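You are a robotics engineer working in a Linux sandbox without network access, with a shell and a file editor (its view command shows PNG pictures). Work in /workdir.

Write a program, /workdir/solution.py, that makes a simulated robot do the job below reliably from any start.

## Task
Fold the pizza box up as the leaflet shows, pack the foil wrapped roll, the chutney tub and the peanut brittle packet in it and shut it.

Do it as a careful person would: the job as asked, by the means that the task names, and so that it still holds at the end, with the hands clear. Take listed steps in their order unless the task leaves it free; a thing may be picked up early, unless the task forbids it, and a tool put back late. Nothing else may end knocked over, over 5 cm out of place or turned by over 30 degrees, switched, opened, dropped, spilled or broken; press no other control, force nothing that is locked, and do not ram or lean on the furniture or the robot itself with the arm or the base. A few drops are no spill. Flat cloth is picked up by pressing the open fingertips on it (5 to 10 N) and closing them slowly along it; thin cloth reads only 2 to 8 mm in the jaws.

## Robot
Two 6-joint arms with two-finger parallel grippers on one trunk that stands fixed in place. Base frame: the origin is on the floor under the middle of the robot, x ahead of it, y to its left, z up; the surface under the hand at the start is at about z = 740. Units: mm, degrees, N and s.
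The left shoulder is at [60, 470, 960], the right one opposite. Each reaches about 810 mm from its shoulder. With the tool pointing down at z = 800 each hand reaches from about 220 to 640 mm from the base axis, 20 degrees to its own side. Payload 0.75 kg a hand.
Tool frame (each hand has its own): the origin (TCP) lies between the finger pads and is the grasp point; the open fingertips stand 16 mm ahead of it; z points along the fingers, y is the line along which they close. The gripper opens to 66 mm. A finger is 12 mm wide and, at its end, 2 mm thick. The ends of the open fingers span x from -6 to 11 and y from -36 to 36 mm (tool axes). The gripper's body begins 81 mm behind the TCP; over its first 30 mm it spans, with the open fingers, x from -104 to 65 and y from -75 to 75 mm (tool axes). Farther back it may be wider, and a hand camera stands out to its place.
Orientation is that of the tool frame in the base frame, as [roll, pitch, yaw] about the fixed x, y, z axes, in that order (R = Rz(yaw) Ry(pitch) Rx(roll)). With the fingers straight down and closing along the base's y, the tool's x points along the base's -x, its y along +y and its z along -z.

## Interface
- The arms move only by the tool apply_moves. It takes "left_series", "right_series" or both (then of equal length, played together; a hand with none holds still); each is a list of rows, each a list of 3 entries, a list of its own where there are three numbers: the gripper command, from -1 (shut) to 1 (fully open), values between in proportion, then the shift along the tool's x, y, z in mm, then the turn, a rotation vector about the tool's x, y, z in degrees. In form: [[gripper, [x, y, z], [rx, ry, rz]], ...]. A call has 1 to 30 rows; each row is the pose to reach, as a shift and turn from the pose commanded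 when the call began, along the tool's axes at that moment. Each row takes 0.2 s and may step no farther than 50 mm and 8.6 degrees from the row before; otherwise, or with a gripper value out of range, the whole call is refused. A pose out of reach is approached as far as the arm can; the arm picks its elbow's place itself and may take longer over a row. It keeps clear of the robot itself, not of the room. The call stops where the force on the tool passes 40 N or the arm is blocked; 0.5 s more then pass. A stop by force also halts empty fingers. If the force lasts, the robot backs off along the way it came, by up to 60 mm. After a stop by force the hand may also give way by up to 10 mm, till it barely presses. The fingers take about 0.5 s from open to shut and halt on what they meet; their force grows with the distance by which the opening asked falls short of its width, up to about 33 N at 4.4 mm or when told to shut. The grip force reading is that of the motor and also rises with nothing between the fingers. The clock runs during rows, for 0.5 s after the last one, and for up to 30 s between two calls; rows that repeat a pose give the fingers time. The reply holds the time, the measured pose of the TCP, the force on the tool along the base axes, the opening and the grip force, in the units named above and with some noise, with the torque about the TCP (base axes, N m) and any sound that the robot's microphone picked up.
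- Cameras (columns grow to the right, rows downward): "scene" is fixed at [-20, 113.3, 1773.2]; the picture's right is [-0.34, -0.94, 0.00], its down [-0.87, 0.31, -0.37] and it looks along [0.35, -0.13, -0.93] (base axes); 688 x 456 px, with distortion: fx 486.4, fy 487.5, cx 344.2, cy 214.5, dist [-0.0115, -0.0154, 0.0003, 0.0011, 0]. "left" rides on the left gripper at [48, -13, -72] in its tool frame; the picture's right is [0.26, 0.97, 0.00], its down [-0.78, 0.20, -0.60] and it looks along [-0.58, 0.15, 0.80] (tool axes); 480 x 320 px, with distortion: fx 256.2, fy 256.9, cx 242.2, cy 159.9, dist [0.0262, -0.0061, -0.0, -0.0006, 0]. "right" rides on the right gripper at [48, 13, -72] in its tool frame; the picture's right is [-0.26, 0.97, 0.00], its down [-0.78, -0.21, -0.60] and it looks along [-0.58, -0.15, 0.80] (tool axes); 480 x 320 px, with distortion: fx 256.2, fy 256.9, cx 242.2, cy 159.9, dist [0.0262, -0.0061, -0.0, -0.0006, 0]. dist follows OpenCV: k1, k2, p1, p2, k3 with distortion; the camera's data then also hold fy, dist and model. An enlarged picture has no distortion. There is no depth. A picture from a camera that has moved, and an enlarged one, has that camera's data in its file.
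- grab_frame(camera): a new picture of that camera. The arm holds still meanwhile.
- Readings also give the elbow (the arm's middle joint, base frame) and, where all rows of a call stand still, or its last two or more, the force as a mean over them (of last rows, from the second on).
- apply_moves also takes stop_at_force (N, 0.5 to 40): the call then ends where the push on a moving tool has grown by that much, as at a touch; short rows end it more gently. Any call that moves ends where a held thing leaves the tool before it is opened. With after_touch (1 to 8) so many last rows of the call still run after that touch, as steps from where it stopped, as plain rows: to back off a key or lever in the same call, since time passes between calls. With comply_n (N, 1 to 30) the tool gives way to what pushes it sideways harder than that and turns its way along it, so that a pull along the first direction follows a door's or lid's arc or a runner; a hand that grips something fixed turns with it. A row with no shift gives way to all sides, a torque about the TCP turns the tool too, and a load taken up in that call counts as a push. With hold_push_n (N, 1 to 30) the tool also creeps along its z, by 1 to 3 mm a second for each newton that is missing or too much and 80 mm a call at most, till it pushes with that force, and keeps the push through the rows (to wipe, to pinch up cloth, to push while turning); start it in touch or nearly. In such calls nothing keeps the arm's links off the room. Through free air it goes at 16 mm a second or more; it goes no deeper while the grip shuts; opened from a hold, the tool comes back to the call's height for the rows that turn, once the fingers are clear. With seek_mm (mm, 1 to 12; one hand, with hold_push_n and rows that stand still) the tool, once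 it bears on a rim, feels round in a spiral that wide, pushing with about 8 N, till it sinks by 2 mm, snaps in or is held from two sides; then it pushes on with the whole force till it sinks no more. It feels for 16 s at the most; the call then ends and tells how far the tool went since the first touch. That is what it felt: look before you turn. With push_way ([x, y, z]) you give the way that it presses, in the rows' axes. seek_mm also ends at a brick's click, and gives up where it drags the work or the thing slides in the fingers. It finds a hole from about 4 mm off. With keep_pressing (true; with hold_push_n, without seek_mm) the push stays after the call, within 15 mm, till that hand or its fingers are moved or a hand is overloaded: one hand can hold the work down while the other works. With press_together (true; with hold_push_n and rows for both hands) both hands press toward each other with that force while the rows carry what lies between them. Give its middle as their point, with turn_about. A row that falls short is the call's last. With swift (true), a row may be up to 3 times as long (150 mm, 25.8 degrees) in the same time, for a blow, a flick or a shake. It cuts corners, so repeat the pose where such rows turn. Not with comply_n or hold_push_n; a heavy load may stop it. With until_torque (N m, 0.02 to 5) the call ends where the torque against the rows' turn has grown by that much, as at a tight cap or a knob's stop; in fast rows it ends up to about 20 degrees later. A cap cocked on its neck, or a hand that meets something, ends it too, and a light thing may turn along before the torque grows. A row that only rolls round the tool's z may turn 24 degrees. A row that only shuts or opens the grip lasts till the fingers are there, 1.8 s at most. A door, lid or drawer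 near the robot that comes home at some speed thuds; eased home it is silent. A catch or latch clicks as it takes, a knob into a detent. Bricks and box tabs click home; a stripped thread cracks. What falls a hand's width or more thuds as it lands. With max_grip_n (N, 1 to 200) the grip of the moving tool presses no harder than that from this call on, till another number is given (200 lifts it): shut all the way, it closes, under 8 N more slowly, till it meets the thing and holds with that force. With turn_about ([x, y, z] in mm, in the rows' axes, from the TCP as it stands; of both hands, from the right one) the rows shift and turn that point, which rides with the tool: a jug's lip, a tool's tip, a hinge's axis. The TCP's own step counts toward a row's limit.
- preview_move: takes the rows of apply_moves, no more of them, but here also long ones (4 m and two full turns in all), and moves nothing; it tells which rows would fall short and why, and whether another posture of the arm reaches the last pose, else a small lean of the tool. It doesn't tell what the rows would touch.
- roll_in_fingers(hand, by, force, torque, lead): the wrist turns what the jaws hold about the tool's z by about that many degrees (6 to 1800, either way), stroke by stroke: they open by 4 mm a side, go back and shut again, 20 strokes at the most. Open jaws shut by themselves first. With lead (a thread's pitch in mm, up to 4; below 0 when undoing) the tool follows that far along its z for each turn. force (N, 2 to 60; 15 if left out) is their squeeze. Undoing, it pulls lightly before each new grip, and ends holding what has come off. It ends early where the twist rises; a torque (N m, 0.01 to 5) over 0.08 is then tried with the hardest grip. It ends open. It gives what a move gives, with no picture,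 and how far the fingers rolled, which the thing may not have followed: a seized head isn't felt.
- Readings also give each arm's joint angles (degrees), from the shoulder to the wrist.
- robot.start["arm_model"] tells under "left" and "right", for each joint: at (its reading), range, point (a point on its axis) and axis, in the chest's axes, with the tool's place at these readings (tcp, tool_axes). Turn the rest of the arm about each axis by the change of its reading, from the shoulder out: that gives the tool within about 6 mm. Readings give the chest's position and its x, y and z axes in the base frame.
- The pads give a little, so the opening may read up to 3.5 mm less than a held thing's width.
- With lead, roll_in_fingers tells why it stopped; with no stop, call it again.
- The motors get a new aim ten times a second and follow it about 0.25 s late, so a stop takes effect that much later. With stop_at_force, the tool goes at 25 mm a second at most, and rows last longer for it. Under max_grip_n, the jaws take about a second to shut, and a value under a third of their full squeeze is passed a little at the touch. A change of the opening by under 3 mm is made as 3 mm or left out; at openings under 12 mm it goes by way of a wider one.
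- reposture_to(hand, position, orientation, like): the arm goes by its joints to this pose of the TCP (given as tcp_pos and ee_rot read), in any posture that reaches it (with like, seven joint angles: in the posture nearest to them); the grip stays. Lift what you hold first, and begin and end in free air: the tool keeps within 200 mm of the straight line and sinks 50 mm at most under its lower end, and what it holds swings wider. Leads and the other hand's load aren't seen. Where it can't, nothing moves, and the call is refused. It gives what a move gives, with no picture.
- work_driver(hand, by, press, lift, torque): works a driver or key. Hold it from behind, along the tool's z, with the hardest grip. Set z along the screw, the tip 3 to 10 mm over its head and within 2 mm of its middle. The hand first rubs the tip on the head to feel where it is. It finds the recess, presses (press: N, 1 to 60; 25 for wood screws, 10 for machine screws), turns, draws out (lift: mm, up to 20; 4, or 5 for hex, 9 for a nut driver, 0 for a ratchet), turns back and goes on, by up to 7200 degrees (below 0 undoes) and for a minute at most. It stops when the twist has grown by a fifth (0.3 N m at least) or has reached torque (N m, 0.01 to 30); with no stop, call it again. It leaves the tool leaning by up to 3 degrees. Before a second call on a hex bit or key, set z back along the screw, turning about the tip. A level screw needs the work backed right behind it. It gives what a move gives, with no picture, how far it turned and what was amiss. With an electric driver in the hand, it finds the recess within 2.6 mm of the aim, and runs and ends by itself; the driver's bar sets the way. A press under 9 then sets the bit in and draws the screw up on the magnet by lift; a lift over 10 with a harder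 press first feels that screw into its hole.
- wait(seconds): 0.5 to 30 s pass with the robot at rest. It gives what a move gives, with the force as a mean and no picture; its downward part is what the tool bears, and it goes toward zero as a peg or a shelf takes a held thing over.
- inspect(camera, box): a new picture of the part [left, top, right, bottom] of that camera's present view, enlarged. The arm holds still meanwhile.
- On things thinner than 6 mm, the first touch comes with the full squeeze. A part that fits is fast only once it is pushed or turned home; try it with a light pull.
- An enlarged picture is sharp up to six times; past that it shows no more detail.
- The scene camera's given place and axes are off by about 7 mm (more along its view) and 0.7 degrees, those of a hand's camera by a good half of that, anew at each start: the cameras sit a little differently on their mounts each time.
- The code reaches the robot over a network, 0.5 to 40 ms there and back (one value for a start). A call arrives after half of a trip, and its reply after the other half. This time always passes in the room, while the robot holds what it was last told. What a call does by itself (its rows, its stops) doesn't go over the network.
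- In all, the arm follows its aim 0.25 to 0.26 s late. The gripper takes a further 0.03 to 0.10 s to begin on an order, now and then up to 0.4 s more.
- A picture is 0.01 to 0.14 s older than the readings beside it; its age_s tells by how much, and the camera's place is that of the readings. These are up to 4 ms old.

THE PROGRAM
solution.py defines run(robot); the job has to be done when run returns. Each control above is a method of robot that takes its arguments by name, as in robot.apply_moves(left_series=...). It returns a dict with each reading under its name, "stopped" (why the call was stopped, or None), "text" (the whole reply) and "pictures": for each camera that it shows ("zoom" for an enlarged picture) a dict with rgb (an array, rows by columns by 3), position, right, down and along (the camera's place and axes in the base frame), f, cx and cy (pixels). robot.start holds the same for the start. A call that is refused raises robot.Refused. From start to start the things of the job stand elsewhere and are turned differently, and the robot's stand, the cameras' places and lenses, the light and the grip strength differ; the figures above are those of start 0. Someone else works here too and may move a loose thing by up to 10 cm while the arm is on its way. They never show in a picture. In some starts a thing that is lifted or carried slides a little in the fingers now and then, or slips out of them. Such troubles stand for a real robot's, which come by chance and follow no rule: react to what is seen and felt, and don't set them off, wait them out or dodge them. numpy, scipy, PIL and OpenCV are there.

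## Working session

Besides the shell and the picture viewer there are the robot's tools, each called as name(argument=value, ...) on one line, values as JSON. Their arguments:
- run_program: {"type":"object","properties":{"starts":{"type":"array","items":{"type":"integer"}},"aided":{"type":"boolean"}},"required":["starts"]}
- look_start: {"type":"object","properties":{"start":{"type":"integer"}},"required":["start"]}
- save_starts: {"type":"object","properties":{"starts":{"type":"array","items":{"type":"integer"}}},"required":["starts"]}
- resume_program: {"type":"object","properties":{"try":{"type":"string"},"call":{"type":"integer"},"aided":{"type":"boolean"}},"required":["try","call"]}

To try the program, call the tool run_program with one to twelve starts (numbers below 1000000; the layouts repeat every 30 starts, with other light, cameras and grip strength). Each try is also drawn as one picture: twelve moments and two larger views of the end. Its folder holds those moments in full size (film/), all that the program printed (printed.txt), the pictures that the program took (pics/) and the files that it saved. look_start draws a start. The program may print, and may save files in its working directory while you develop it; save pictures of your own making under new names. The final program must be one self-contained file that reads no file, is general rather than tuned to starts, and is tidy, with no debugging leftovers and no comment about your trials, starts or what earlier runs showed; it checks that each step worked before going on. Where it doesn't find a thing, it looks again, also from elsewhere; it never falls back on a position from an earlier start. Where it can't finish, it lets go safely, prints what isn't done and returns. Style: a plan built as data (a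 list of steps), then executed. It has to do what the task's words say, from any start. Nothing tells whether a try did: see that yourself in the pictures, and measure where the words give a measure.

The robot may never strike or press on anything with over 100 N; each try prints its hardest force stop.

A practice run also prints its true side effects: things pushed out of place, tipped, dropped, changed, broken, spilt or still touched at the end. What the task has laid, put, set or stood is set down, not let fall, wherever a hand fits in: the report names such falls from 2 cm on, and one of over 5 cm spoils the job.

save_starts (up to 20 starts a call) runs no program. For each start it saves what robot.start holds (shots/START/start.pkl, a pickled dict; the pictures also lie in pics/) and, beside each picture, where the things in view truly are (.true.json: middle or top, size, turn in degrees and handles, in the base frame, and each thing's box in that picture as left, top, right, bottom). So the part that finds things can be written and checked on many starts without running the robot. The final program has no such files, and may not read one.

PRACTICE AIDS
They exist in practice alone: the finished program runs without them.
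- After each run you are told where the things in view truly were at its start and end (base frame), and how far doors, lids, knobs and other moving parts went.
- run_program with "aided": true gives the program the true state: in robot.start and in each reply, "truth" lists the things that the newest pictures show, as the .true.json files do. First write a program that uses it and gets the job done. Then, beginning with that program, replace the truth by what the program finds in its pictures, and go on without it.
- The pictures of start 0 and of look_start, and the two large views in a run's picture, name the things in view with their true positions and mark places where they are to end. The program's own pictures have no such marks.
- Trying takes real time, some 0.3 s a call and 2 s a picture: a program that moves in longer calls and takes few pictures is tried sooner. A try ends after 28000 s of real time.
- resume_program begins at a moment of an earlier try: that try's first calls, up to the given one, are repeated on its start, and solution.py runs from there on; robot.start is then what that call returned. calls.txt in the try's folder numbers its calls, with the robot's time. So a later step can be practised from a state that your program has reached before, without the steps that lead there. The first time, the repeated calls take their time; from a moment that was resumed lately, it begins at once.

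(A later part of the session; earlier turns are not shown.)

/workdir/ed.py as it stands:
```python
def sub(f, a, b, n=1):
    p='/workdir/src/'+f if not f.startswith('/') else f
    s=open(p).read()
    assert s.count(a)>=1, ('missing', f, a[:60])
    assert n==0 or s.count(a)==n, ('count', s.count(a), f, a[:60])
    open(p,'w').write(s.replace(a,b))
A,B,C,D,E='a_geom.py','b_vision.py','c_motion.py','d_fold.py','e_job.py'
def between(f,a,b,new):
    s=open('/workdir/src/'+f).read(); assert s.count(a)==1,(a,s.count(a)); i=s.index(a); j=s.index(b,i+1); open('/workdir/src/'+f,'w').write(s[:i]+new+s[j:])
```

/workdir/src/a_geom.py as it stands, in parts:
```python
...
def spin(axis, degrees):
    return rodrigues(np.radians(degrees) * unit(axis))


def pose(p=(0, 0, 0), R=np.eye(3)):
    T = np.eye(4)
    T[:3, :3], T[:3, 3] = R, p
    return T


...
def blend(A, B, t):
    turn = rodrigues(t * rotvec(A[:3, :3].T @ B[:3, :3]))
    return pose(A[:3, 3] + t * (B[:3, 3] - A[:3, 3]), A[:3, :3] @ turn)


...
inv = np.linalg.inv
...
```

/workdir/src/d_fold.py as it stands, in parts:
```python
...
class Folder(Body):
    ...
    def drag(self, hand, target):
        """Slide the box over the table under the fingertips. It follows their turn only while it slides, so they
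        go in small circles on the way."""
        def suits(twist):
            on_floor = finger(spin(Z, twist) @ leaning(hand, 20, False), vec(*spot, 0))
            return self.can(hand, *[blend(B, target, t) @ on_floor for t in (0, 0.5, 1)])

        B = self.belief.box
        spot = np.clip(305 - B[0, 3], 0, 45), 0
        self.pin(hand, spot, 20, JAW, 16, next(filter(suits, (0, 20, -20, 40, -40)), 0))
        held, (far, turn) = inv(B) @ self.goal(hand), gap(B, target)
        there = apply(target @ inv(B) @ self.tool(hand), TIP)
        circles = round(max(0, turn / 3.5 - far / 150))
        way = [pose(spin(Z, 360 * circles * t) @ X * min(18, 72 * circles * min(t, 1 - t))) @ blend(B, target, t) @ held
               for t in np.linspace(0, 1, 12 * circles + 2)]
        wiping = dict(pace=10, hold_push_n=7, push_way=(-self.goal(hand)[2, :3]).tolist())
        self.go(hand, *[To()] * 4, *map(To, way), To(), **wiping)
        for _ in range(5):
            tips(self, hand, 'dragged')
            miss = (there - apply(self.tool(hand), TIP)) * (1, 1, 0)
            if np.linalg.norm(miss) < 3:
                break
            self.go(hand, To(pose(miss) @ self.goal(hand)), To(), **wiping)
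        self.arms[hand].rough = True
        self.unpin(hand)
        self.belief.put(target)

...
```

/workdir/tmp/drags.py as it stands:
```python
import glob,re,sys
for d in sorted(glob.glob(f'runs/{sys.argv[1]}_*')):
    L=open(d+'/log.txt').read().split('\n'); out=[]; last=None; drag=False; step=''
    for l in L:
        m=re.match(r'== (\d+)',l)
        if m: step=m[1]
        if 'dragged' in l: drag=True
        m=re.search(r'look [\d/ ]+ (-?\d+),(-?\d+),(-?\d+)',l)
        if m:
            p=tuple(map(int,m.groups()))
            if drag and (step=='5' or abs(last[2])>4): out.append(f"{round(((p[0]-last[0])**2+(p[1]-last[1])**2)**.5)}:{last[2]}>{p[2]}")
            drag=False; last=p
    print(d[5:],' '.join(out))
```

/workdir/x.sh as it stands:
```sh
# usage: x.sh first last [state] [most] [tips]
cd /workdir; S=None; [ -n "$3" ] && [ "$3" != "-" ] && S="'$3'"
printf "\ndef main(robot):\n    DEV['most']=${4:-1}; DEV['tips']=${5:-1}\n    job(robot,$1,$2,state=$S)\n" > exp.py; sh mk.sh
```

```bash
cd /workdir && sed -n 1,320p src/e_job.py
```

```text
# ---------------------------------------------------------------- the job

# Where the box may lie for a piece of work, so that the hands reach it and clear the robot's plate: the least, best
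# and most x of its middle line at the station worked on, and the same for the y of its floor.
Berth = namedtuple("Berth", "station x y")
BERTHS = {
    "inner": Berth(0, (345, 375, 382), (-88, -77, -62)),
    "near side": Berth(0, (367, 377, 394), (-110, -77, -55)),
    "far side": Berth(-30, (325, 372, 388), (-110, -74, -62)),
    "ears": Berth(0, (352, 366, 380), (-88, -72, -50)),
    "front": Berth(60, (355, 367, 379), (-86, -72, -58)),
    "near wing": Berth(-245, (366, 375, 387), (50, 61, 78)),
    "far wing": Berth(-245, (325, 368, 388), (42, 56, 75)),
    "flap": Berth(-245, (335, 370, 388), (42, 52, 78)),
    "lid": Berth(-220, (360, 371, 388), (32, 42, 55)),
}
PARKED = 182.0      # items beyond this y are out of the way
GENTLE = 5          # N of grip on the food
SPACES = {ROLL: (0, -40, 0), TUB: (36, 24, 0), PACKET: (-35, 24, 90)}      # x, y and turn in the box
SEARCH = (400, 130), (400, 330), (270, 250), (530, 230), (280, 40), (520, 20), (400, -90)
TRAY = {"near side": 89.5, "far side": 89.5, "front": 89.5, "top": 90, "inner": 90,
        "near front ear": 90, "far front ear": 90}
LID_UP = (35, 0), (50, 0), (70, 4), (88, 10)
LID_DOWN = (90, 25, -270), (90, 40, -250), (90, 52, -232), (90, 64, -218)


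def footprint(item, where, ends=0.0, sides=0.0):
    length, breadth = item.size[0] / 2 + ends, item.size[1] / 2 + sides
    return apply(where, [(length, breadth, 0), (-length, breadth, 0), (-length, -breadth, 0), (length, -breadth, 0)])


def turned(where, turns):
    return [where @ pose(R=spin(Z, turn)) for turn in turns]


def holds(most_lean):
    """Tool poses, in an item's frame, with the jaws across it; the plainest first."""
    ways = product((0, 15, -15, 30, -30, 40, -40), (0, 12, -12, 20, -20))
    for lean, tilt in sorted(ways, key=lambda way: abs(way[0]) + 2 * abs(way[1])):
        if abs(lean) <= most_lean:
            R = spin(Y, lean) @ spin(X, tilt) @ DOWN
            yield finger(R, vec(0, 0, 13 + abs(tilt) / 3 + abs(lean) / 20) + 7 * R[:, 2])


def clearance(tool, opening, obstacles):
    """The least gap between these points and the wedge that the fingers span."""
    x, y, z = apply(inv(tool), obstacles).T
    back = TIP[2] - z
    return np.max([abs(x - TIP[0]) - 5 - 0.36 * back, abs(y) - opening / 2 - 2 - 0.31 * back, -back], axis=0).min(initial=99)


# How to move an item: its pose, the hold on it, the opening with which the fingers come down, and its new pose.
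Way = namedtuple("Way", "where hold opening target")
Held = namedtuple("Held", "taken_at width")


class Worker(Folder):
    """The steps. Each makes one attempt, begins and ends with the hands at rest, and tells whether it worked."""

    def __init__(self, robot):
        super().__init__(robot)
        self.locked, self.held, self.astray = False, None, set()
        self.outcomes, self.leeway = [], np.zeros(3)

    def angle(self, crease):
        return self.belief.angles[crease]

    def foresee(self, *outcomes):
        """Note what the next stroke may make of the creases, the likeliest first: angles, or angles with spreads."""
        self.outcomes = outcomes

    def look(self, close=None, shift=6):
        """Find the box anew, and tell from the foreseen outcomes the one that has come about.
        close: a hand and the y, in the box, at which its camera is to look too."""
        belief, views = self.belief, []
        belief.loosen(shift, shift / 3)
        if close:
            hand, y = close
            R = belief.box[:3, :3] @ leaning(hand, 10)
            views = [view for view in [self.view_from(hand, apply(belief.box, (0, y, 25)), R, 260)] if view]
            self.rest(hand)
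        before = belief.x, belief.P
        for wide in (False, True):
            scene = self.picture("scene") if wide else self.enlarged(belief.outline(), 15 + shift)
            results = []
            for rank, guess in enumerate(self.outcomes or [{}]):
                belief.x, belief.P = before[0].copy(), before[1].copy()
                for crease, angle in guess.items():
                    belief.expect(crease, *np.r_[angle, 8][:2])
                belief.find_box(scene, range(-45, 46, 3) if wide else range(-shift // 6 * 3, shift // 2 + 1, 3))
                fits = [belief.see_box(view, 10) for view in [scene] + views]
                results.append((np.mean(fits) - 0.01 * rank, fits, belief.x, belief.P))
            _, fits, belief.x, belief.P = max(results, key=lambda result: result[0])
            looked(self, [scene] + views, before, self.outcomes, results)
            if fits[0] > 0.5:
                self.outcomes = []
                return
        raise Trouble("the box is not in sight")

    def find_blank(self):
        self.rest(*HANDS)
        self.overview = self.picture("scene")
        self.belief.put(pose((370, -100, TABLE)))
        if self.belief.find_box(self.overview, range(-180, 180, 3)) < 0.45:
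            return False
        self.leaflet = leaflet_points(self.overview, self.belief.eye(self.overview))
        self.look(shift=12)
        return True

    def calibrate(self, views):
        """Look at the blank with both hands' cameras, which tells the errors of the arms and of all cameras."""
        good = dict.fromkeys(HANDS, 0)
        for hand, y in (("left", 120), ("right", -140)):
            s = SIDE[hand]
            for turn, lean in views:
                R = spin(X, -s * lean) @ spin(Z, -s * turn) @ DOWN
                view = self.view_from(hand, np.maximum(apply(self.belief.box, (0, y, 0)), (330, -400, 0)), R)
                if view:
                    self.belief.see_fingers(view, self.read(hand))
                    before = self.belief.x.copy(), self.belief.P.copy()
                    fit = self.belief.see_box(view, 30)
                    calibrated(self, view, before, fit)
                    if fit < 0.6:
                        self.belief.x, self.belief.P = before
                    good[hand] += fit >= 0.6
            self.rest(hand)
        self.look()
        self.leaflet = leaflet_points(self.overview, self.belief.eye(self.overview))
        return min(good.values()) >= 2

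    # ------------------------------------------------------------ items

    def survey(self):
        """A fresh picture of the whole table, and the items seen in it."""
        view = self.overview = self.picture("scene")
        found = {item: spot(item, view, self.belief.eye(view)) for item in ITEMS}
        return {item: where for item, where in found.items() if where is not None}

    def locate(self, item):
        """Where an item is, and where the others are; if need be the hand's camera searches the table."""
        found = self.survey()
        if item not in found:
            glimpse = spot(item, self.overview, self.belief.eye(self.overview), roughly=True)
            for x, y in SEARCH if glimpse is None else [glimpse[:2, 3]]:
                view = self.view_from("left", vec(x, y, TABLE), spin(X, -10) @ spin(Z, -30) @ DOWN, 320)
                where = view and spot(item, view, self.belief.eye(view))
                if where is not None or glimpse is not None:
                    found[item] = glimpse if where is None else where
                    break
            self.rest("left")
        if item not in found:
            raise Trouble(f"the {item.name} is not in sight")
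        return found.pop(item), found

    def obstacles(self, others):
        """Points along the raised edges of the box and the upper edges of the other items."""
        edges = apply(self.belief.box, placed_edges(panel_poses(self.belief.angles))[0])
        tops = [footprint(item, pose(item.size[2] * Z) @ where) for item, where in others.items()]
        return np.vstack([edges[edges[:, 2] > TABLE + 15]]
                         + [np.linspace(a, b, 24) for top in tops for a, b in zip(top, np.roll(top, 1, 0))])

    def way_to_carry(self, item, where, others, targets, most_lean):
        """The plainest way, with room for the fingers, for the left hand to take an item to one of the targets."""
        obstacles, breadth = self.obstacles(others), item.size[1]
        takes = product(holds(most_lean), (min(JAW, breadth + 22), breadth + 10),
                        turned(where, range(0, 360, 30 if item is TUB else 180)))
        for hold, opening, option in sorted(takes, key=lambda t: -min(4, clearance(t[2] @ t[0], t[1], obstacles))):
            if self.can("left", option @ hold, pose(70 * Z) @ option @ hold):
                for target in targets:
                    if (gap(option, target)[1] < 110 and clearance(target @ hold, breadth + 6, obstacles) > 0
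                            and self.can("left", *[blend(option, target, t) @ hold for t in (0, 0.5, 1)])):
                        return Way(option, hold, opening, target)
        return None

    def look_at(self, item, where, hold):
        """The item's pose as the hand's camera sees it from just above the hold, turned as little as may be."""
        held = (where @ hold)[:3, :3]
        steep = spin(held[:, 1], 15) @ aim(-Z, held[:, 0])
        for R, distance, roughly in ((held, 200, False), (spin(Z, 15) @ steep, 250, False), (steep, 220, True)):
            view = self.view_from("left", where[:3, 3] + 15 * Z, R, distance)
            seen = view and spot(item, view, self.belief.eye(view), roughly, where)
            spotted(self, item, view, where, seen)
            if seen is not None:
                options = [pose(seen[:3, 3], where[:3, :3])] if item is TUB else turned(seen, (0, 180))
                return min(options, key=lambda option: gap(option, where)[1])
        raise Trouble(f"the {item.name} is not where it was")

    def perch(self, item, where):
        """The pose of an item that may have come to rest on something: where the lines of sight to it cross."""
        views = [self.view_from("left", where[:3, 3] + 30 * Z, spin(Z, turn) @ DOWN, 260) for turn in (-30, -120)]
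        self.rest("left")
        lines = []
        for view in filter(None, views + [self.overview]):
            eye = self.belief.eye(view)
            seen = spot(item, view, eye, roughly=True, near=where)
            spotted(self, item, view, where, seen)
            if seen is not None:
                slope = (seen - eye)[:2, 3] / (eye[2, 3] - TABLE - item.level)
                lines.append(np.c_[np.eye(2), slope, seen[:2, 3]])
        if len(lines) < 2:
            return where
        lines = np.vstack(lines)
        x, y, rise = np.linalg.lstsq(lines[:, :3], lines[:, 3], rcond=None)[0]
        note('perch', round(x), round(y), round(rise))
        return pose((x, y, TABLE + rise - 5), where[:3, :3]) if rise > 15 else where

    def route(self, start, target):
        """Poses for an item on its way: low, but over the box's walls where it comes near them."""
        stops = [blend(start, pose((start - target)[2, 3] * Z) @ target, share) for share in np.linspace(0, 1, 9)]
        near = [self.locked and gap(stop, self.belief.box)[0] < 185 for stop in stops]
        return [pose((68 if any(near[max(0, i - 1):i + 2]) else 32) * Z) @ stop for i, stop in enumerate(stops)]

    def carry(self, item, way):
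        """Take an item and set it down at its target."""
        seen, hold = self.look_at(item, way.where, way.hold), way.hold
        if gap(seen, way.where)[0] > 25:
            raise Trouble(f"the {item.name} has been moved")
        self.go("left", To(pose(60 * Z) @ seen @ hold, way.opening), To(seen @ hold @ pose(-25 * Z)), max_grip_n=GENTLE)
        self.settle("left")
        self.go("left", To(seen @ hold), pace=8)
        self.settle("left", 2)
        self.astray.add(item)
        self.go("left", To(jaw=0), To(), To())
        tips(self, 'left', 'took')
        if not item.size[2] - 6 < self.width("left") < item.size[1] + 5:
            raise Trouble(f"the fingers missed the {item.name}")
        self.held = Held(seen @ hold, self.width("left"))
        path = [To(stop @ hold) for stop in self.route(seen, way.target)]
        self.go("left", *path, To(pose(12 * Z) @ way.target @ hold), pace=20, carrying=True)
        self.settle("left", 2, carrying=True)
        self.set_down(way.target @ hold)
        self.astray.discard(item)
        self.rest("left")

    def set_down(self, goal):
        self.go("left", To(pose(-1 * Z) @ goal), To(), pace=4, carrying=True)
        tips(self, 'left', 'down')
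        if not self.is_holding():
            raise Trouble("what was carried has slipped from the fingers")
        self.go("left", To(jaw=self.held.width + 10), To(), To(), To())
        self.held = None
        self.go("left", To(self.goal("left") @ pose(-25 * Z)), pace=10)
        self.go("left", self.raised("left", 0, 0, 50))

    def is_holding(self):
        return self.width("left") > self.held.width - 8

    def parking_places(self, item, where):
        """Free places beside the working place, the nearest first."""
        step, view = 4.0, self.overview
        free = is_table(*view.from_above(self.belief.eye(view), TABLE, step)).astype(np.uint8)
        cv2.fillConvexPoly(free, cells(footprint(item, where, 16, 16), step).round().astype(np.int32), 1)
        found = []
        for room in (30, 18):
            for turn in range(0, 90 if item is TUB else 180, 45):
                lying = pose(R=spin(Z, turn))
                corners = footprint(item, lying, room if item is TUB else 10, room)[:, 1::-1] / step + 25
                stencil = cv2.fillConvexPoly(np.zeros((51, 51), np.uint8), corners.round().astype(np.int32), 1)
                points = places(cv2.erode(free, stencil, borderValue=0), step)
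                points = points[(points[:, 1] + footprint(item, lying)[:, 1].min() > PARKED + 6) & (points[:, 0] > 270)
                                & (np.linalg.norm(points - self.chains["left"].points[1][:2], axis=1) < 550)]
                if len(points):
                    costs = np.linalg.norm(points - where[:2, 3], axis=1) + 10 * (30 - room)
                    found.append((costs.min(), *points[costs.argmin()], turn))
        return [place for _, x, y, turn in sorted(found)
                for place in turned(pose((x, y, TABLE)), range(turn, turn + 360, 90 if item is TUB else 180))]

    def park(self, item, where, others):
        way = self.way_to_carry(item, where, others, self.parking_places(item, where), 40)
        if way is None:
            raise Trouble(f"there is no way to put the {item.name} aside")
        self.carry(item, way)

    def clear_away(self, item):
        """See to it that an item lies outside the working place."""
        for last in (False, True):
            where, others = self.locate(item)
            corners = footprint(item, where)
            if corners[:, 1].min() > PARKED - 6 * last or corners[:, 0].min() > 545:
                return True
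            if not last:
                self.park(item, where, others)
        return False

    def is_packed(self, item, where):
        inside = apply(inv(self.belief.box), footprint(item, where, *[-8 * (item is TUB)] * 2))
        return np.all(inside[:, :2] > (-72, -78)) and np.all(inside[:, :2] < (72, 70))

    def pack(self, item):
        """Put an item in its space. One that is perched on something, or lies awkwardly, is first put aside."""
        self.place_box("lid")
        where, others = self.locate(item)
        if item in self.astray:
            where = self.perch(item, where)
        x, y, turn = SPACES[item]
        spaces = turned(self.belief.box @ pose((x, y, CARD)), (turn, turn + 180))
        way = where[2, 3] < TABLE + 1 and self.way_to_carry(item, where, others, spaces, 15)
        if not way:
            self.park(item, where, others)
            return False
        self.carry(item, way)
        self.look()
        if not self.is_packed(item, self.locate(item)[0]):
            self.astray.add(item)
        return item not in self.astray

    # ------------------------------------------------------------ the box

    def place_box(self, work):
        """Bring the box to where the hands have room for the work: between the robot's plate and the leaflet."""
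        station, across, along = BERTHS[work]
        (least, x, most), (low, y, high) = np.array([across, along]) + self.leeway[:2, None]
        if work.startswith("far"):
            most = min(most, self.leaflet_foot(y + FOLDS[work].station - 110, y + FOLDS[work].station + 30) - 160)
        target = pose((min(x, most - 7), y, TABLE))
        for _ in range(5):
            B, turn = self.belief.box, abs(np.degrees(self.belief.x[Belief.BOX][5]))
            if least <= apply(B, station * Y)[0] <= most and low <= B[1, 3] <= high and turn < 5:
```

```bash
cd /workdir && sed -n 320,600p src/e_job.py; cat src/dev.py
```

```text
            if least <= apply(B, station * Y)[0] <= most and low <= B[1, 3] <= high and turn < 5:
                return True
            if self.locked:
                self.slide_by_front("left", target)
            else:
                self.drag("right", blend(B, target, min(1, 45 / max(1, turn))))
            self.rest(*HANDS)
            self.look(shift=30)
        raise Trouble("the box does not slide into place")

    def move_on(self):
        """Slide the box to where the left hand reaches its lid."""
        return all(self.clear_away(item) for item in ITEMS) and self.place_box("near wing")

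    def start_edge(self, name):
        edge = EDGES[name]
        for _ in range(5):
            if self.angle(name) >= edge.enough:
                break
            self.place_box(name)
            self.foresee({name: (self.angle(name) + 8, 10)})
            self.lift_edge(name)
            self.look((edge.hand, self.crease_y(name)))
        return self.angle(name) >= edge.enough

    def crease_y(self, name):
        return PANELS[name][1][1] * 1.08 or EDGES[name].station

    def fold_up(self, name):
        if not self.start_edge(name):
            return False
        fold = FOLDS[name]
        self.place_box(name)
        self.pin("left", *fold.pin)
        self.look(shift=3)
        self.foresee(*[{name: angle} for angle in (fold.rest, self.angle(name), 35, 60)])
        self.press_over("right", name)
        self.rest("right")
        self.unpin("left")
        self.rest("left")
        self.look(("right", self.crease_y(name)))
        return self.angle(name) > fold.rest - 7

    def fold_ears(self, end):
        hand, (spot, lean) = ("left", ((0, -28), 20)) if end == "front" else ("right", ((0, 45), 45))
        ears = {s: f"{SIDES[s]} {end} ear" for s in SIDES}
        self.place_box("ears")
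        self.pin(OTHER[hand], spot, lean)
        self.look(shift=3)
        sides = {name + " side": (self.angle(name + " side"), 3) for name in SIDES.values()}
        self.foresee(*[{ears[1]: (far, 4), ears[-1]: (near, 4), **sides} for far, near in product((85, 5, 45), repeat=2)])
        for s, ear in ears.items():
            if self.angle(ear) < 70:
                self.fold_ear(hand, s)
        self.rest(hand)
        self.unpin(OTHER[hand])
        self.rest(OTHER[hand])
        self.look((hand, SIDE[hand] * 105))
        return min(self.angle(ear) for ear in ears.values()) > 70

    def bend_front(self):
        """Give the creases of the front wall and its inner wall a lasting bend."""
        self.place_box("front")
        if self.angle("front") < 5:
            self.pin("right", (0, -28), 20)
            self.look(shift=3)
            inner = self.angle("inner")
            self.foresee(dict(front=20, inner=max(inner, 20)), dict(front=(1, 2), inner=inner), dict(front=35, inner=inner))
            self.loosen_front("left")
            self.rest("left")
            self.unpin("right")
            self.rest("right")
            self.look()
        if self.angle("front") >= 5 and self.angle("inner") < 70:
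            self.foresee(*[dict(front=8, top=(2, 2), inner=inner) for inner in (83, 55, self.angle("inner"))])
            self.pin("right", (0, 102), 45, 0)
            self.curl_inner("left")
            self.rest("left")
            self.unpin("right")
            self.rest("right")
            self.look(("left", 150))
        return self.angle("front") >= 5 and self.angle("inner") >= 70

    def front_up(self):
        self.place_box("front")
        self.pin("right", (0, -28), 20)
        self.look(shift=3)
        self.foresee(dict(front=49), dict(front=self.angle("front")), dict(front=28))
        self.raise_front("left")
        self.look(("left", 120), 3)
        self.unpin("right")
        self.rest("right")
        return self.angle("front") > 38

    def lock_front(self):
        if not self.locked:
            self.place_box("front")
            self.look(shift=3)
        self.foresee({name: (angle, 0.5) for name, angle in TRAY.items()}, dict(front=55, top=40, inner=90),
                     dict(front=50, top=(5, 4), inner=85))
        if not self.locked:
            self.hold_sides("right")
            self.roll_front("left")
            self.unpin("right")
            self.locked = self.press_rim("right")
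            self.rest("right")
            self.go("left", To(jaw=30), To(push=FREE), To(), self.raised("left", 0, 0, 70))
        self.look(("left", 100))
        self.locked = self.locked and self.angle("front") > 85
        return self.locked

    def back_up(self):
        self.place_box("lid")
        self.pin("left", (0, 10), 20)
        self.look(shift=3)
        if self.angle("back") < 12:
            self.foresee(dict(back=18, lid=(-1, 2)), dict(back=(0, 1), lid=(0, 1)))
            self.lift_lid("right")
            self.rest("right")
            self.look(shift=3)
        if self.angle("back") >= 12:
            self.foresee(dict(back=42, lid=(0, 4)), dict(back=self.angle("back")))
            self.push_lid("right", LID_UP)
            self.dwell()
            self.go("right", *[self.on_lid("right", back, 2) for back in (70, 50, 38)], pace=14)
            self.go("right", self.on_lid("right", 38, 2, -350), self.raised("right", 0, -90, 90))
            self.rest("right")
        self.unpin("left")
        self.rest("left")
        self.look(shift=3)
        return self.angle("back") > 30

    def shut(self):
        self.place_box("lid")
        self.hold_rim("left")
        self.look(shift=3)
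        ajar = dict(back=53, lid=57, flap=self.angle("flap")), {name: self.angle(name) for name in ("back", "lid")}
        self.foresee(dict(back=(90, 1), lid=(62, 4)), *ajar)
        self.push_lid("right", LID_UP + LID_DOWN)
        self.go("left", To(push=FREE), self.raised("left", 0, 0, 5), pace=8)
        self.go("left", self.raised("left", 0, 70, 10), self.raised("left", 0, 180, 140))
        self.look(shift=4)
        self.foresee(dict(back=(88, 2), lid=(92, 3), flap=(88, 1)), *ajar, dict(back=85, lid=75, flap=(90, 3)))
        self.tuck_flap()
        self.rest(*HANDS)
        self.dwell(5)
        self.look(("left", 40))
        return self.is_shut()

    def is_shut(self):
        return self.angle("back") > 83 and self.angle("back") + self.angle("lid") > 176

    def seat_tabs(self):
        """The front wall's tabs ease up in their slots as the box is handled; press them home."""
        seated = self.seat_rim("left")
        self.rest("left")
        self.look(shift=3)
        return seated

    def finish(self):
        if not self.is_shut() and not self.shut():
            return False
        self.foresee(*[dict(back=(back, 2), lid=(lid, 3)) for back, lid in ((88, 92), (85, 75), (53, 57))])
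        return self.seat_tabs() and self.is_shut()

    def put_back(self):
        taken_at = self.held.taken_at
        self.go("left", self.raised("left", 0, 0, taken_at[2, 3] + 68 - self.goal("left")[2, 3]),
                To(pose(68 * Z) @ taken_at), To(pose(10 * Z) @ taken_at), pace=16)
        self.set_down(taken_at)

    def withdraw(self):
        """After trouble: put back what is held, let go of the card and clear the hands."""
        try:
            if self.held and self.is_holding():
                self.put_back()
        finally:
            self.held = None
            for hand in HANDS[::-1]:
                if self.goal(hand)[2, 3] < TABLE + 150:
                    back = self.drawn_in(hand, self.goal(hand) @ pose(-70 * Z))
                    self.go(hand, To(jaw=min(JAW, self.width(hand) + 12), push=FREE), To(), To(back), pace=14)
                self.rest(hand)


Step = namedtuple("Step", "what do arguments tries")
PLAN = [
    Step("find the blank", Worker.find_blank, (), 3),
    Step("check the arms against the cameras", Worker.calibrate, ([(60, 0), (90, 25), (0, 10)],), 3),
    *[Step(f"put the {item.name} out of the way", Worker.clear_away, (item,), 5) for item in ITEMS],
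    Step("slide the blank into place", Worker.place_box, ("inner",), 3),
    Step("check the arms at the working place", Worker.calibrate, ([(90, 35), (140, 10), (0, 25)],), 3),
    Step("loosen the inner wall", Worker.start_edge, ("inner",), 3),
    Step("fold the near side up", Worker.fold_up, ("near side",), 4),
    Step("fold the far side up", Worker.fold_up, ("far side",), 4),
    Step("turn the back ears in", Worker.fold_ears, ("back",), 3),
    Step("turn the front ears in", Worker.fold_ears, ("front",), 3),
    Step("bend the creases of the front wall", Worker.bend_front, (), 4),
    Step("fold the front wall up", Worker.front_up, (), 3),
    Step("fold the inner wall down into its slots", Worker.lock_front, (), 4),
    Step("slide the box on", Worker.move_on, (), 5),
    Step("press the tabs home", Worker.seat_tabs, (), 3),
    Step("fold the near wing in", Worker.fold_up, ("near wing",), 4),
    Step("fold the far wing in", Worker.fold_up, ("far wing",), 4),
    Step("fold the flap in", Worker.fold_up, ("flap",), 4),
    Step("press the tabs home again", Worker.seat_tabs, (), 3),
    Step("fold the back wall up", Worker.back_up, (), 3),
    *[Step(f"pack the {item.name}", Worker.pack, (item,), 6) for item in ITEMS],
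    Step("shut the lid", Worker.shut, (), 4),
    Step("press the shut box's tabs home", Worker.finish, (), 3),
]


def attempt(worker, step):
    """Make a step's attempts; gives None if one worked, else what went wrong last."""
    worker.leeway = np.zeros(3)
    for _ in range(step.tries):
        begin(worker, step)
        try:
            if step.do(worker, *step.arguments):
                return None
            trouble = "it did not come out right"
        except Trouble as error:
            trouble = str(error)
            troubled(worker, error)
            if isinstance(error, OutOfReach):
                worker.leeway += 10 * error.remedy
            try:
                worker.withdraw()
                worker.look(shift=30)
            except Trouble as error:
                trouble += f"; then {error}"
                troubled(worker, error)
    return trouble


def run(robot):
    worker = Worker(robot)
    for i, step in enumerate(PLAN):
        trouble = attempt(worker, step)
        if trouble:
            print(f"Could not {step.what}: {trouble}.")
            print("Not done:", "; ".join(left.what for left in PLAN[i:]))
            return
    print("The box is folded, packed and shut.")

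# ---- dev helpers
import pickle, os
np.set_printoptions(precision=1,suppress=True,linewidth=200)
TN={'right side':'near side','left side':'far side','front wall':'front','wall top':'top','inner wall':'inner','back wall':'back','lid':'lid','right front ear':'near front ear','left front ear':'far front ear','right back ear':'near back ear','left back ear':'far back ear','left lid wing':'far wing','right lid wing':'near wing','lid flap':'flap'}
def short(n): return ''.join(w[0] for w in n.split()) if ' ' in n else n
def truth(r):
    t=r.get('truth'); t=t['things'] if isinstance(t,dict) else t
    return {o['name']:o for o in t or []}
LASTA={}; DEV={}
def tru(r):
    T=truth(r); s=''
    if 'pizza box' in T: b=T['pizza box']; s=f"{I(b['centre'])} {(b['yaw'])%360-180:.0f} t{b['tilt']} "
    if s==LASTA.get('box'): s=''
    else: LASTA['box']=s
    for k,v in TN.items():
        if 'pizza box '+k in T and abs(T['pizza box '+k]['now']-LASTA.get(v,0))>1.5: LASTA[v]=T['pizza box '+k]['now']; s+=f"{short(v)}={LASTA[v]:.0f} "
    return s
def LOG(*a):
    with open('log.txt','a') as f: print(*a,file=f)
class Rec:
    def __init__(s,robot): s.robot=robot; s.start=robot.start; s.Refused=robot.Refused; s.calls=[]; s.n=0; s.time=0; s.seen={}
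    def __getattr__(s,name):
        def f(**kw):
            r=getattr(s.robot,name)(**kw); s.n+=1; s.time=r.get('time_s') or s.time
            if r.get('truth'): s.seen=truth(r)
            s.calls.append((name,kw,{k:v for k,v in r.items() if k!='pictures'}))
            if r.get('stopped'): LOG('STOP',s.n,r['stopped'][:110])
            extra=[l for l in r['text'].split('\n') if not l.startswith(('left_','right_','chest','time_s','taken','left joints','right joints')) and 'times; it has' not in l and not l.startswith('stop')]
            if extra: LOG('TEXT',s.n,extra)
            return r
        return f
def est(b):
    x=b.belief.x[Belief.BOX]; return f"est {x[:3]} {np.degrees(x[5]):.1f} "+' '.join(f"{short(k)}={v:.0f}~{b.belief.doubt(k):.0f}" for k,v in b.belief.angles.items() if abs(v)>1)
def overlay(belief,view,k=1):
    im=cv2.resize(view.rgb[...,::-1],None,fx=k,fy=k,interpolation=cv2.INTER_CUBIC); M=inv(belief.eye(view))@belief.box
    for (n,v),T in zip(PANELS.items(),panel_poses(belief.angles).values()):
        for poly in [v[3]]+(SLOTS if n=='floor' else []):
            poly=np.array(poly); P=np.vstack([np.linspace(a,b,12) for a,b in zip(poly,np.roll(poly,-1,0))])
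            Q=apply(M@T,np.c_[P,np.full(len(P),CARD)]); ok=(Q[:,2]>10)&(np.linalg.norm(Q[:,:2],axis=1)<1.5*Q[:,2]); uv=(view.pixels(Q)+.5)*k-.5
            for i in range(0,len(P)-1):
                if ok[i] and ok[i+1]: cv2.line(im,tuple((uv[i]*16).astype(int).tolist()),tuple((uv[i+1]*16).astype(int).tolist()),(0,255,0),1,cv2.LINE_AA,4)
    return im
def pack_(o):
    if type(o).__name__ in KL: return ('@',type(o).__name__,pack_({k:v for k,v in o.__dict__.items() if k not in('robot','smooth','tones','tint','outline')}))
    if isinstance(o,set): return {i.name for i in o}
    if isinstance(o,dict): return {k:pack_(v) for k,v in o.items() if k!='pictures'}
    return o
def unpack_(o):
    if isinstance(o,tuple) and len(o)==3 and isinstance(o[0],str) and o[0]=='@': c=globals()[o[1]]; x=c.__new__(c); x.__dict__.update(unpack_(o[2])); return review(x) if o[1]=='View' else x
    if isinstance(o,dict): return {k:unpack_(v) for k,v in o.items()}
    return o
KL=('Body','Folder','Worker','Packer','Arm','Chain','Belief','View')
def save(b,name):
    pickle.dump((pack_(b),b.robot.n),open(name+'.pkl','wb')); LOG('saved',name,'at call',b.robot.n)
def load(robot,path,cls=None):
    d,n=pickle.load(open('/workdir/runs/'+path+'.pkl','rb')); b=unpack_(d); b.robot=robot; robot.n=n
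    if cls: b.__class__=cls
    b.outcomes=[]; b.astray={i for i in ITEMS if i.name in DEV.get('astray',getattr(b,'astray',set()))}; b.leeway=np.zeros(3)
    for a in b.arms.values(): a.rough=getattr(a,'rough',False)
    return b
def review(v):
    pic=dict(rgb=v.rgb,f=v.f,fy=v.K[1,1],cx=v.K[0,2],cy=v.K[1,2],dist=v.dist,right=v.given[:3,0],down=v.given[:3,1],along=v.given[:3,2],position=v.given[:3,3])
    w=View(v.camera,pic); w.q,w.width=v.q,v.width; return w
class Enough(Exception): pass
def run(robot):
    r=Rec(robot); import time; t=time.time()
    try: main(r)
    except Enough: LOG('enough')
    except Exception:
        import traceback; LOG('\n'.join(l for l in traceback.format_exc().split('\n') if l.startswith('  File') or not l.startswith(' ')))
    LOG('END sim',r.time,'real %.0f cpu %.0f'%(time.time()-t,time.process_time()))
    pickle.dump(r.calls,open('calls.pkl','wb'))
def job(robot,first=0,last=99,state=None):
    w=load(robot,state,Worker) if state else Worker(robot)
    for i,step in enumerate(PLAN):
        if first<=i<=last:
            t=attempt(w,step)
            if t: LOG('FAILED',step.what,t); print('FAILED',step.what); return w
    LOG('DONE call',robot.n); pickle.dump((pack_(w),robot.n),open(f's{last+1}.pkl','wb')); return w
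def begin(b,step):
    i=PLAN.index(step); n=DEV.setdefault('try',{}); n[i]=n.get(i,0)+1
    LOG(f'== {i}.{n[i]} {step.what} (call {b.robot.n}, {b.robot.time:.0f}s)'); pickle.dump((pack_(b),b.robot.n),open(f's{i}'+(f'_{n[i]}' if n[i]>1 else '')+'.pkl','wb'))
    if n[i]>DEV.get('most',9): raise Enough
def note(*a): LOG(*a)
def troubled(b,e): LOG('TROUBLE',b.robot.n,str(e)[:150])
def verr(b):
    T=b.robot.seen; bel=b.belief; x=bel.x[bel.BOX]; s=f'{I(x[:2])},{np.degrees(x[5]):.0f}'
    if 'pizza box' in T: o=T['pizza box']; s+=f" e{I(x[:2]-o['centre'][:2])},{np.degrees(x[5])-(o['yaw']%360-180):.0f}"
    for k,v in TN.items():
        t=T.get('pizza box '+k,{}).get('now'); a=bel.angles[v]; old=DEV.get('a'+v,(0,0))
        if abs(a-old[0])>2 or t is not None and abs(t-old[1])>2: DEV['a'+v]=(a,old[1] if t is None else t); s+=f" {short(v)}={a:.0f}"+('' if t is None else f'/{t:.0f}')
    return s
def dump(b,name,**k):
    if DEV.get('dump',1): pickle.dump(pack_(dict(k,chains=b.chains,truth=b.robot.seen,after=(b.belief.x,b.belief.P))),open(f'{name}{b.robot.n}.pkl','wb'))
def looked(b,views,before,guesses,results):
    LOG(b.robot.n,'look',' '.join('/'.join('%.0f'%(100*f) for f in r[1]) for r in results),verr(b)); dump(b,'look',views=dict(enumerate(views)),before=before,guesses=guesses)
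def calibrated(b,view,before,fit):
    bel=b.belief; h=view.camera; rel=lambda: apply(inv(bel.box)@b.tool(h),TIP); p=rel(); x=bel.x; bel.x=before[0]; d=p-rel(); bel.x=x
    LOG(b.robot.n,'cal',h[0],'%.2f'%fit,I(p),'d',d); dump(b,'cal',views={0:view},before=before)
def spotted(b,item,view,where,seen):
    if view is None: return LOG('no view')
    o=b.robot.seen.get(item.name); yaw=lambda P: np.degrees(np.arctan2(P[1,0],P[0,0]))
    LOG(b.robot.n,'spot',item.name[0],I(where[:2,3]),None if seen is None else f'd{I((seen-where)[:2,3])},{(yaw(seen)-yaw(where)+90)%180-90:.0f}',o and f"true {I(o['centre'])}"); DEV['ns']=DEV.get('ns',0)+1; dump(b,f'spot{DEV["ns"]}_',views={0:view},where=where)
def I(v): return ','.join(str(int(round(x))) for x in v)
def tips(b,h,tag=''):
    if not DEV.get('tips',1): return
    B=inv(b.belief.box); T=B@b.tool(h); w=b.width(h)
    LOG(b.robot.n,tag,h[0],I(apply(T,TIP+w/2*Y)),I(apply(T,TIP-w/2*Y)),'e',I(apply(T,TIP)-apply(B@b.goal(h),TIP)),'w',w,b.reply[h+'_grip_force'],'|',tru(b.reply))
def _boxpts(x0,x1,y0,y1,z0,z1,st=9):
    g=[np.linspace(a,b,max(2,int(abs(b-a)/st)+1)) for a,b in((x0,x1),(y0,y1),(z0,z1))]
    P=np.array(np.meshgrid(*g)).reshape(3,-1).T
    return P[(np.isin(P[:,0],(x0,x1)))|(np.isin(P[:,1],(y0,y1)))|(np.isin(P[:,2],(z0,z1)))]
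_HB=np.vstack([_boxpts(-20,20,-78,78,-100,-72),_boxpts(20,60,-25,25,-92,-66),_boxpts(-104,-40,-22,22,-150,-100),_boxpts(-35,35,-35,35,-200,-100)])
def hand_pts(T,w):
    F=[]
    for z in np.arange(16,-73,-8):
        hx=np.interp(z,(-45,16),(27,5)); t=np.interp(z,(-45,16),(21,2.5))
        F+=[(x+2.5*(z>0),s*(w/2+y),z) for s in(1,-1) for x in(-hx,0,hx) for y in(0,t)]
    return apply(T,np.vstack([F,_HB]))
def arm_pts(b,h,q,w):
    T,pts,_=b.chains[h].forward(q); C=b.belief.correction(h,q)
    return hand_pts(C@T,w),np.linspace(pts[2],pts[4],14)
def clear_(b,st):
    (a,fa),(c,fc)=[arm_pts(b,h,*st[h]) for h in HANDS]; ta=cKDTree(a)
    return min(ta.query(c)[0].min(),ta.query(fc)[0].min()-30,cKDTree(c).query(fa)[0].min()-30)
def watch(b,plans):
    if not DEV.get('watch',1): return
    n=max(map(len,plans.values())); worst=(99,0)
    for i in sorted(set(range(0,n,2))|{n-1}):
        st={h:(a.wanted,a.jaw) for h,a in b.arms.items()}
        st.update({h:p[min(i,len(p)-1)][:2] for h,p in plans.items()})
        if np.linalg.norm(b.chains['left'].forward(st['left'][0])[0][:3,3]-b.chains['right'].forward(st['right'][0])[0][:3,3])<330: worst=min(worst,(clear_(b,st),i))
    if worst[0]<DEV.get('clear',9): LOG('   CLEAR',b.robot.n+1,'%.0f at %d/%d'%(*worst,n))
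```

```bash
cd /workdir && cat src/b_vision.py | sed -n 270,441p; python3 tmp/drags.py 099 | head -40; grep -n "== 5" runs/099_start44/log.txt runs/099_start59/log.txt runs/099_start34/log.txt runs/099_start35/log.txt
```

```text
        """Shift and turn of the camera, in its own axes, for each entry of the state."""
        G = np.zeros((6, len(self.x)))
        G[:, self.MOUNT[view.camera]] = G[:, self.JITTER] = np.eye(6)
        if view.camera != "scene":
            T = self.eye(view)
            _, points, axes = self.chains[view.camera].forward(view.q)
            back = np.kron(np.eye(2), T[:3, :3].T)
            G[:, self.JOINTS[view.camera]] = back @ np.radians(np.c_[np.cross(axes, T[:3, 3] - points), axes]).T
            lever = np.cross(np.eye(3), T[:3, 3] - points[1]).T
            G[:, self.FOOT[view.camera]] = back @ np.block([[np.eye(3), lever], [np.zeros((3, 3)), np.eye(3)]])
        return G

    def refine(self, measure, radii):
        """Robust Gauss-Newton update; measure(radius) gives misses (px), their slopes and their noise."""
        x0, prior, H = self.x.copy(), inv(self.P), None
        for radius in radii:
            miss, J, noise = measure(radius)
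            if len(miss) < 12:
                self.x = x0
                return np.zeros(0)
            w = 1 / (1 + (2 * miss / radius) ** 2) / np.maximum(noise, 2 * radius) ** 2
            H = J.T @ (J * w[:, None]) + prior
            self.x = self.x - np.linalg.solve(H, J.T @ (w * miss) + prior @ (self.x - x0))
        self.P = inv(H)
        return miss

    def see_fingers(self, view, tool):
        """Learn how a hand's camera sits on its mount from its own fingertips. `tool` is the pose as read."""
        seen, facing = view.dark_outline()
        if len(seen) < 50:
            return 0.0
        points, tangents = finger_edges(view.width)
        middles = np.c_[np.full(len(points), 2), np.sign(points[:, 1]) * (view.width / 2 + 3), np.zeros(len(points))]

        def measure(radius):
            T = inv(view.given @ nudge(self.x[self.MOUNT[view.camera]])) @ tool
            P = apply(T, points)
            xy, n = project_edges(P, tangents @ T[:3, :3].T, view.f)
            n *= np.sign(((xy - project_edges(apply(T, middles), P, view.f)[0]) * n).sum(1))[:, None]
            nearest, good = pair(xy, n, seen, facing, radius)
            slopes = pixel_slopes(P, n, view.f)
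            J = np.zeros((len(P), len(self.x)))
            J[:, self.MOUNT[view.camera]] = -np.c_[slopes, np.cross(P, slopes)]
            return ((xy - seen[nearest]) * n).sum(1)[good], J[good], 3.0

        return np.sum(np.abs(self.refine(measure, (25, 15, 10, 6, 4, 2, 1.5, 1.5))) < 0.8) / len(points)

    def find_box(self, view, turns):
        """Look for the box all over the table, turned by any of these angles; start anew there if it has moved."""
        step, size, eye = 4.0, 110, self.eye(view)
        tones = view.from_above(eye, TABLE, step)
        evidence = is_card(*tones).astype(np.float32) - is_table(*tones)
        poses, found = panel_poses(self.angles), []
        for turn in turns:
            box, stencil = self.box @ pose(R=spin(Z, turn)), np.zeros((2 * size + 1,) * 2, np.uint8)
            for name, panel in PANELS.items():
                P = apply(box @ poses[name], [(x, y, CARD) for x, y in panel[3]]) - eye[:3, 3]
                P = P * (TABLE - eye[2, 3]) / P[:, 2:] + eye[:3, 3] - box[:3, 3]
                cv2.fillPoly(stencil, [np.round(16 * (P[:, 1::-1] / step + size)).astype(np.int32)], 1, shift=4)
            weights = 2.0 * stencil - cv2.dilate(stencil, disc(5))
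            score = cv2.filter2D(evidence, -1, weights, borderType=cv2.BORDER_CONSTANT) / np.abs(weights).sum()
            found.append((score.max(), *places(score == score.max(), step)[0], turn))
            if turn == 0:
                here = sample(cv2.dilate(score, disc(2)), cells([box[:3, 3]], step))[0]
        best, x, y, turn = max(found)
        if best > here + 0.02:
            self.put(pose((x, y, TABLE), self.box[:3, :3] @ spin(Z, turn)))
        return best

    def near_box(self, view, seen, facing):
        """Those edge points whose rays pass near the box."""
        eye, corners = inv(self.box) @ self.eye(view), apply(inv(self.box), self.outline())
        rays = np.c_[seen / view.f, np.ones(len(seen))] @ eye[:3, :3].T
        near = np.zeros(len(seen), bool)
        for height in np.linspace(0, corners[:, 2].max(), 4):
            P = eye[:3, 3] + rays * (height - eye[2, 3]) / np.minimum(rays[:, 2:], -1e-3)
            near |= np.all((P > corners.min(0) - 50) & (P < corners.max(0) + 50), axis=1)
        return seen[near], facing[near]

    def see_box(self, view, reach):
        """Fit the box to a picture, searching `reach` mm wide. Gives the share of the outline that fits."""
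        view.outline = view.outline or self.near_box(view, *view.card_outline())
        seen, facing = view.outline
        if len(seen) < 30:
            return 0.0
        self.reset(self.JITTER, 0, [0.01] * 3 + [1e-5] * 3 if view.camera == "scene" else [0.5] * 3 + [0.003] * 3)
        scale = view.f / np.linalg.norm(self.eye(view)[:3, 3] - self.box[:3, 3])
        G = self.eye_slopes(view)

        def measure(radius):
            world = inv(self.eye(view))
            box = world @ self.box
            poses = {name: box @ T for name, T in panel_poses(self.angles).items()}
            which, xy, n = silhouette(view, poses)
            if len(which) < 12:
                return [], None, None
            nearest, good = pair(seen, facing, xy, n, radius)
            which, xy, n = which[nearest[good]], xy[nearest[good]], n[nearest[good]]
            P = placed_edges(poses, which)[0]
            slopes = pixel_slopes(P, n, view.f)
            J = -np.c_[slopes, np.cross(P, slopes)] @ G
            J[:, self.BOX] = np.c_[slopes @ world[:3, :3], np.cross(P - box[:3, 3], slopes) @ world[:3, :3]]
            for i, crease in enumerate(CREASES):
                _, point, axis, _ = PANELS[crease]
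                swing = np.cross(poses[crease][:3, :3] @ axis, P - apply(poses[crease], (*point, CARD / 2)))
                J[:, self.FOLDS.start + i] = np.radians((swing * slopes).sum(1)) * CARRIED[EDGE_OWNERS[which], i]
            return ((xy - seen[good]) * n).sum(1), J, 3.0 * max(1, scale)

        radii = [r for r in reach * scale * 0.7 ** np.arange(14) if r > 1.5] + [1.5] * 3
        miss = self.refine(measure, radii)
        return np.sum(np.abs(miss) < max(1.2, scale)) / len(seen)



# An item: its size, and the colour, height, length and breadth of the patch by which it is known.
Item = namedtuple("Item", "name size colour level patch")
ROLL = Item("foil wrapped roll", (115, 36, 24), is_pale, 22, (112, 32))
TUB = Item("chutney tub", (50, 50, 24), is_green, 24, (34, 34))
PACKET = Item("peanut brittle packet", (75, 40, 18), is_yellow, 9, (75, 40))
ITEMS = ROLL, TUB, PACKET


def spot(item, view, eye, roughly=False, near=None):
    """Pose of an item's foot, its length along x, or None if it is not wholly in the picture. Roughly, it may also
    lie askew or be partly hidden. near: a pose at whose height and in whose neighbourhood alone it is sought."""
    step, found, foot = 1.5, [], TABLE if near is None else near[2, 3]
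    tones = view.from_above(eye, foot + item.level, step)
    mask = item.colour(*tones)
    if item is ROLL:
        mask &= cv2.dilate(cv2.erode(is_green(*tones).astype(np.uint8), disc(2)), disc(11)) == 0
    if item is PACKET:
        glare = (tones[2] > 0.4) & (tones[0] > 0.2)
        mask |= glare & (cv2.dilate(cv2.erode(mask.astype(np.uint8), disc(1)), disc(10)) > 0)
    for contour in blobs(mask, 3 if item is ROLL else 1, 3 if item is TUB else 1):
        m = cv2.moments(contour if item is ROLL else cv2.convexHull(contour))
        if m["m00"] < 50:
            continue
        middle = vec(m["m01"], m["m10"]) / m["m00"] * step + ROOM[:, 0]
        if near is not None and np.linalg.norm(middle - near[:2, 3]) > 70:
            continue
        spread = np.array([[m["mu02"], m["mu11"]], [m["mu11"], m["mu20"]]]) / m["m00"] * step ** 2
        if item is PACKET:
            smear = item.size[2] * (middle - eye[:2, 3]) / (eye[2, 3] - TABLE)
            spread -= np.outer(smear, smear) / 8
        sizes, axes = np.linalg.eigh(spread)
        sizes = np.sqrt(np.abs(sizes[::-1]) * (16 if item is TUB else 12)) + step
        misfit = np.max(np.abs(sizes - item.patch) / (5 + 0.08 * np.array(item.patch)))
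        if misfit < 3 if roughly else misfit < 1 and in_plain_view(contour, tones, 9 if item is TUB else 4):
            found.append((misfit, *middle, np.degrees(np.arctan2(axes[1, 1], axes[0, 1]))))
    if not found:
        return None
    _, x, y, turn = min(found)
    return pose((x, y, foot), spin(Z, 0 if item is TUB else turn))


def in_plain_view(contour, tones, distance):
    """Whether a patch lies on table or card, with no arm or picture's edge across it."""
    patch = cv2.drawContours(np.zeros(tones[0].shape, np.uint8), [contour], 0, 1, -1)
    around = tones[:, cv2.dilate(patch, disc(distance + 2)) > cv2.dilate(patch, disc(distance))]
    return np.mean((around[0] < 0.22) | (around[0] > 0.58) | (around[1] > 0.15)) > 0.8


def leaflet_points(view, eye):
    """Where the leaflet hides the table."""
    step = 4.0
    tones = view.from_above(eye, TABLE, step)
    mask = np.zeros(tones[0].shape, np.uint8)
    for contour in blobs(is_pale(*tones) & (tones[2] > 0.2), 2, 1):
        if cv2.contourArea(contour) * step ** 2 > 8000:
            cv2.drawContours(mask, [contour], 0, 1)
    points = places(mask, step)
    return points[points[:, 0] > 400]
099_start30 41:2>1
099_start34 27:22>18 5:18>15 8:15>14 1:14>12 5:12>11 2:11>9 2:9>9 5:9>8 1:8>7 1:7>6 2:6>5 5:5>5
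099_start35 69:23>19 6:19>17 2:17>15 4:15>12 1:12>11 2:11>7 1:7>6 1:6>4
099_start36 95:-9>-2 12:-2>-1
099_start37 129:-31>-11 13:-11>-4
099_start41 44:-3>-2 13:-6>-3
099_start42 48:-11>-5 4:-5>-3
099_start44 181:30>21 10:21>19 3:19>18 2:18>17 1:17>16 0:16>17 1:17>15 3:15>14 3:14>10 4:10>11 2:11>11 0:11>10 1:10>9 1:9>7 4:7>7
099_start49 193:-10>-5 17:-5>-3 21:-5>-2
099_start54 86:-29>-12 8:-12>-6 3:-6>-4 5:-6>-2
099_start56 143:20>10 7:10>8 2:8>6 2:6>4
099_start59 81:31>11 17:11>9 6:9>7 3:7>6 0:6>5 3:5>4
runs/099_start44/log.txt:29:== 5.1 slide the blank into place (call 100, 173s)
runs/099_start44/log.txt:52:== 5.2 slide the blank into place (call 168, 370s)
runs/099_start44/log.txt:70:== 5.3 slide the blank into place (call 226, 535s)
runs/099_start59/log.txt:17:== 5.1 slide the blank into place (call 45, 75s)
runs/099_start59/log.txt:38:== 5.2 slide the blank into place (call 105, 236s)
runs/099_start34/log.txt:17:== 5.1 slide the blank into place (call 44, 67s)
runs/099_start34/log.txt:35:== 5.2 slide the blank into place (call 101, 236s)
runs/099_start34/log.txt:55:== 5.3 slide the blank into place (call 159, 382s)
runs/099_start35/log.txt:20:== 5.1 slide the blank into place (call 56, 99s)
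runs/099_start35/log.txt:42:== 5.2 slide the blank into place (call 119, 274s)
```

```bash
cd /workdir && cp -r src bak/src099 && python3 - <<'E'
from ed import *
sub(D,'''        circles = round(max(0, turn / 3.5 - far / 150))
        way = [pose(spin(Z, 360 * circles * t) @ X * min(18, 72 * circles * min(t, 1 - t))) @ blend(B, target, t) @ held
''','''        circles, sense = round(max(0, turn / 3.5 - far / 150)), np.copysign(1, (inv(B) @ target)[1, 0]) * Z
        way = [pose(spin(sense, 360 * circles * t) @ X * min(18, 72 * circles * min(t, 1 - t))) @ blend(B, target, t) @ held
''')
sub(D,'''so they
        go in small circles on the way."""''','''so they
        go in small circles of the same sense on the way."""''')
E
sh x.sh 5 5 099_start44/s5 3 0
```

```text
(no output)
```

resume_program(try="099_start44", call=100, aided=true)

```text
start 44: the program ran to its end; ended at 408 s after 85 calls; force stops 0; side effects: none; picture: runs/100_start44/film.png
truly, at the start (base frame, mm): pizza box middle [409.0, -250.0, 741.0], turned -150.0 degrees; foil wrapped roll middle [494.0, 48.0, 752.0], turned -174.0 degrees; pizza box inside top [410.0, -251.0, 743.0], turned -150.0 degrees; chutney tub middle [293.0, -22.0, 752.0], turned 48.0 degrees; peanut brittle packet middle [476.0, 177.0, 749.0], turned -72.0 degrees; pizza box front wall middle [354.0, -152.0, 741.0], turned to -0.0 degrees (shut 90.0, open 0.0); pizza box wall top middle [340.0, -127.0, 741.0], turned to -0.0 degrees (shut 90.0, open 0.0); pizza box right front ear middle [261.0, -205.0, 741.0], turned to -0.0 degrees (shut 90.0, open 0.0); pizza box inner wall middle [325.0, -102.0, 741.0], turned to -0.0 degrees (shut 90.0, open 0.0); pizza box right side middle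 [316.0, -303.0, 741.0], turned to -0.0 degrees (shut 90.0, open 0.0); pizza box left front ear middle [447.0, -99.0, 741.0], turned to -0.0 degrees (shut 90.0, open 0.0); pizza box left side middle [503.0, -197.0, 741.0], turned to -0.0 degrees (shut 90.0, open 0.0); pizza box back wall middle [465.0, -347.0, 741.0], turned to -0.0 degrees (shut 90.0, open 0.0); pizza box right back ear middle [372.0, -400.0, 741.0], turned to 0.0 degrees (shut 90.0, open 0.0); pizza box left back ear middle [558.0, -294.0, 741.0], turned to 0.0 degrees (shut 90.0, open 0.0)
truly, at the end (base frame, mm): pizza box middle [383.0, -73.0, 741.0], turned -178.0 degrees; foil wrapped roll middle [374.0, 207.0, 752.0], turned 179.0 degrees; pizza box inside top [383.0, -74.0, 743.0], turned -178.0 degrees; chutney tub middle [280.0, 264.0, 752.0], turned 92.0 degrees; peanut brittle packet middle [484.0, 210.0, 749.0], turned 179.0 degrees; pizza box lid flap middle [396.0, -394.0, 742.0], turned to 0.0 degrees (shut 90.0, open 0.0); pizza box right lid wing middle [295.0, -299.0, 742.0], turned to 0.2 degrees (shut 90.0, open 0.0); pizza box lid middle [392.0, -292.0, 741.0], turned to -0.0 degrees (shut 90.0, open 0.0); pizza box left lid wing middle [488.0, -291.0, 742.0], turned to 0.2 degrees (shut 90.0, open 0.0)
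truly, parts that move: pizza box front wall turns from 90 (shut) to 0 (open) degrees: -0 at the start, -0 to 0.2 on the way, 0.1 at the end; pizza box wall top turns from 90 (shut) to 0 (open) degrees: -0 at the start, -0 to -0 on the way, 0 at the end; pizza box right front ear turns from 90 (shut) to 0 (open) degrees: -0 at the start, -0 to 0.2 on the way, 0.2 at the end; pizza box inner wall turns from 90 (shut) to 0 (open) degrees: -0 at the start, -0 to -0 on the way, 0 at the end; pizza box right side turns from 90 (shut) to 0 (open) degrees: -0 at the start, -0 to 0.4 on the way, 0.4 at the end; pizza box left front ear turns from 90 (shut) to 0 (open) degrees: -0 at the start, -0 to 0.3 on the way, 0.1 at the end; pizza box left side turns from 90 (shut) to 0 (open) degrees: -0 at the start, -0 to 0.5 on the way, 0.4 at the end; pizza box back wall turns from 90 (shut) to 0 (open) degrees: -0 at the start, -0 to 0.1 on the way, 0 at the end
```

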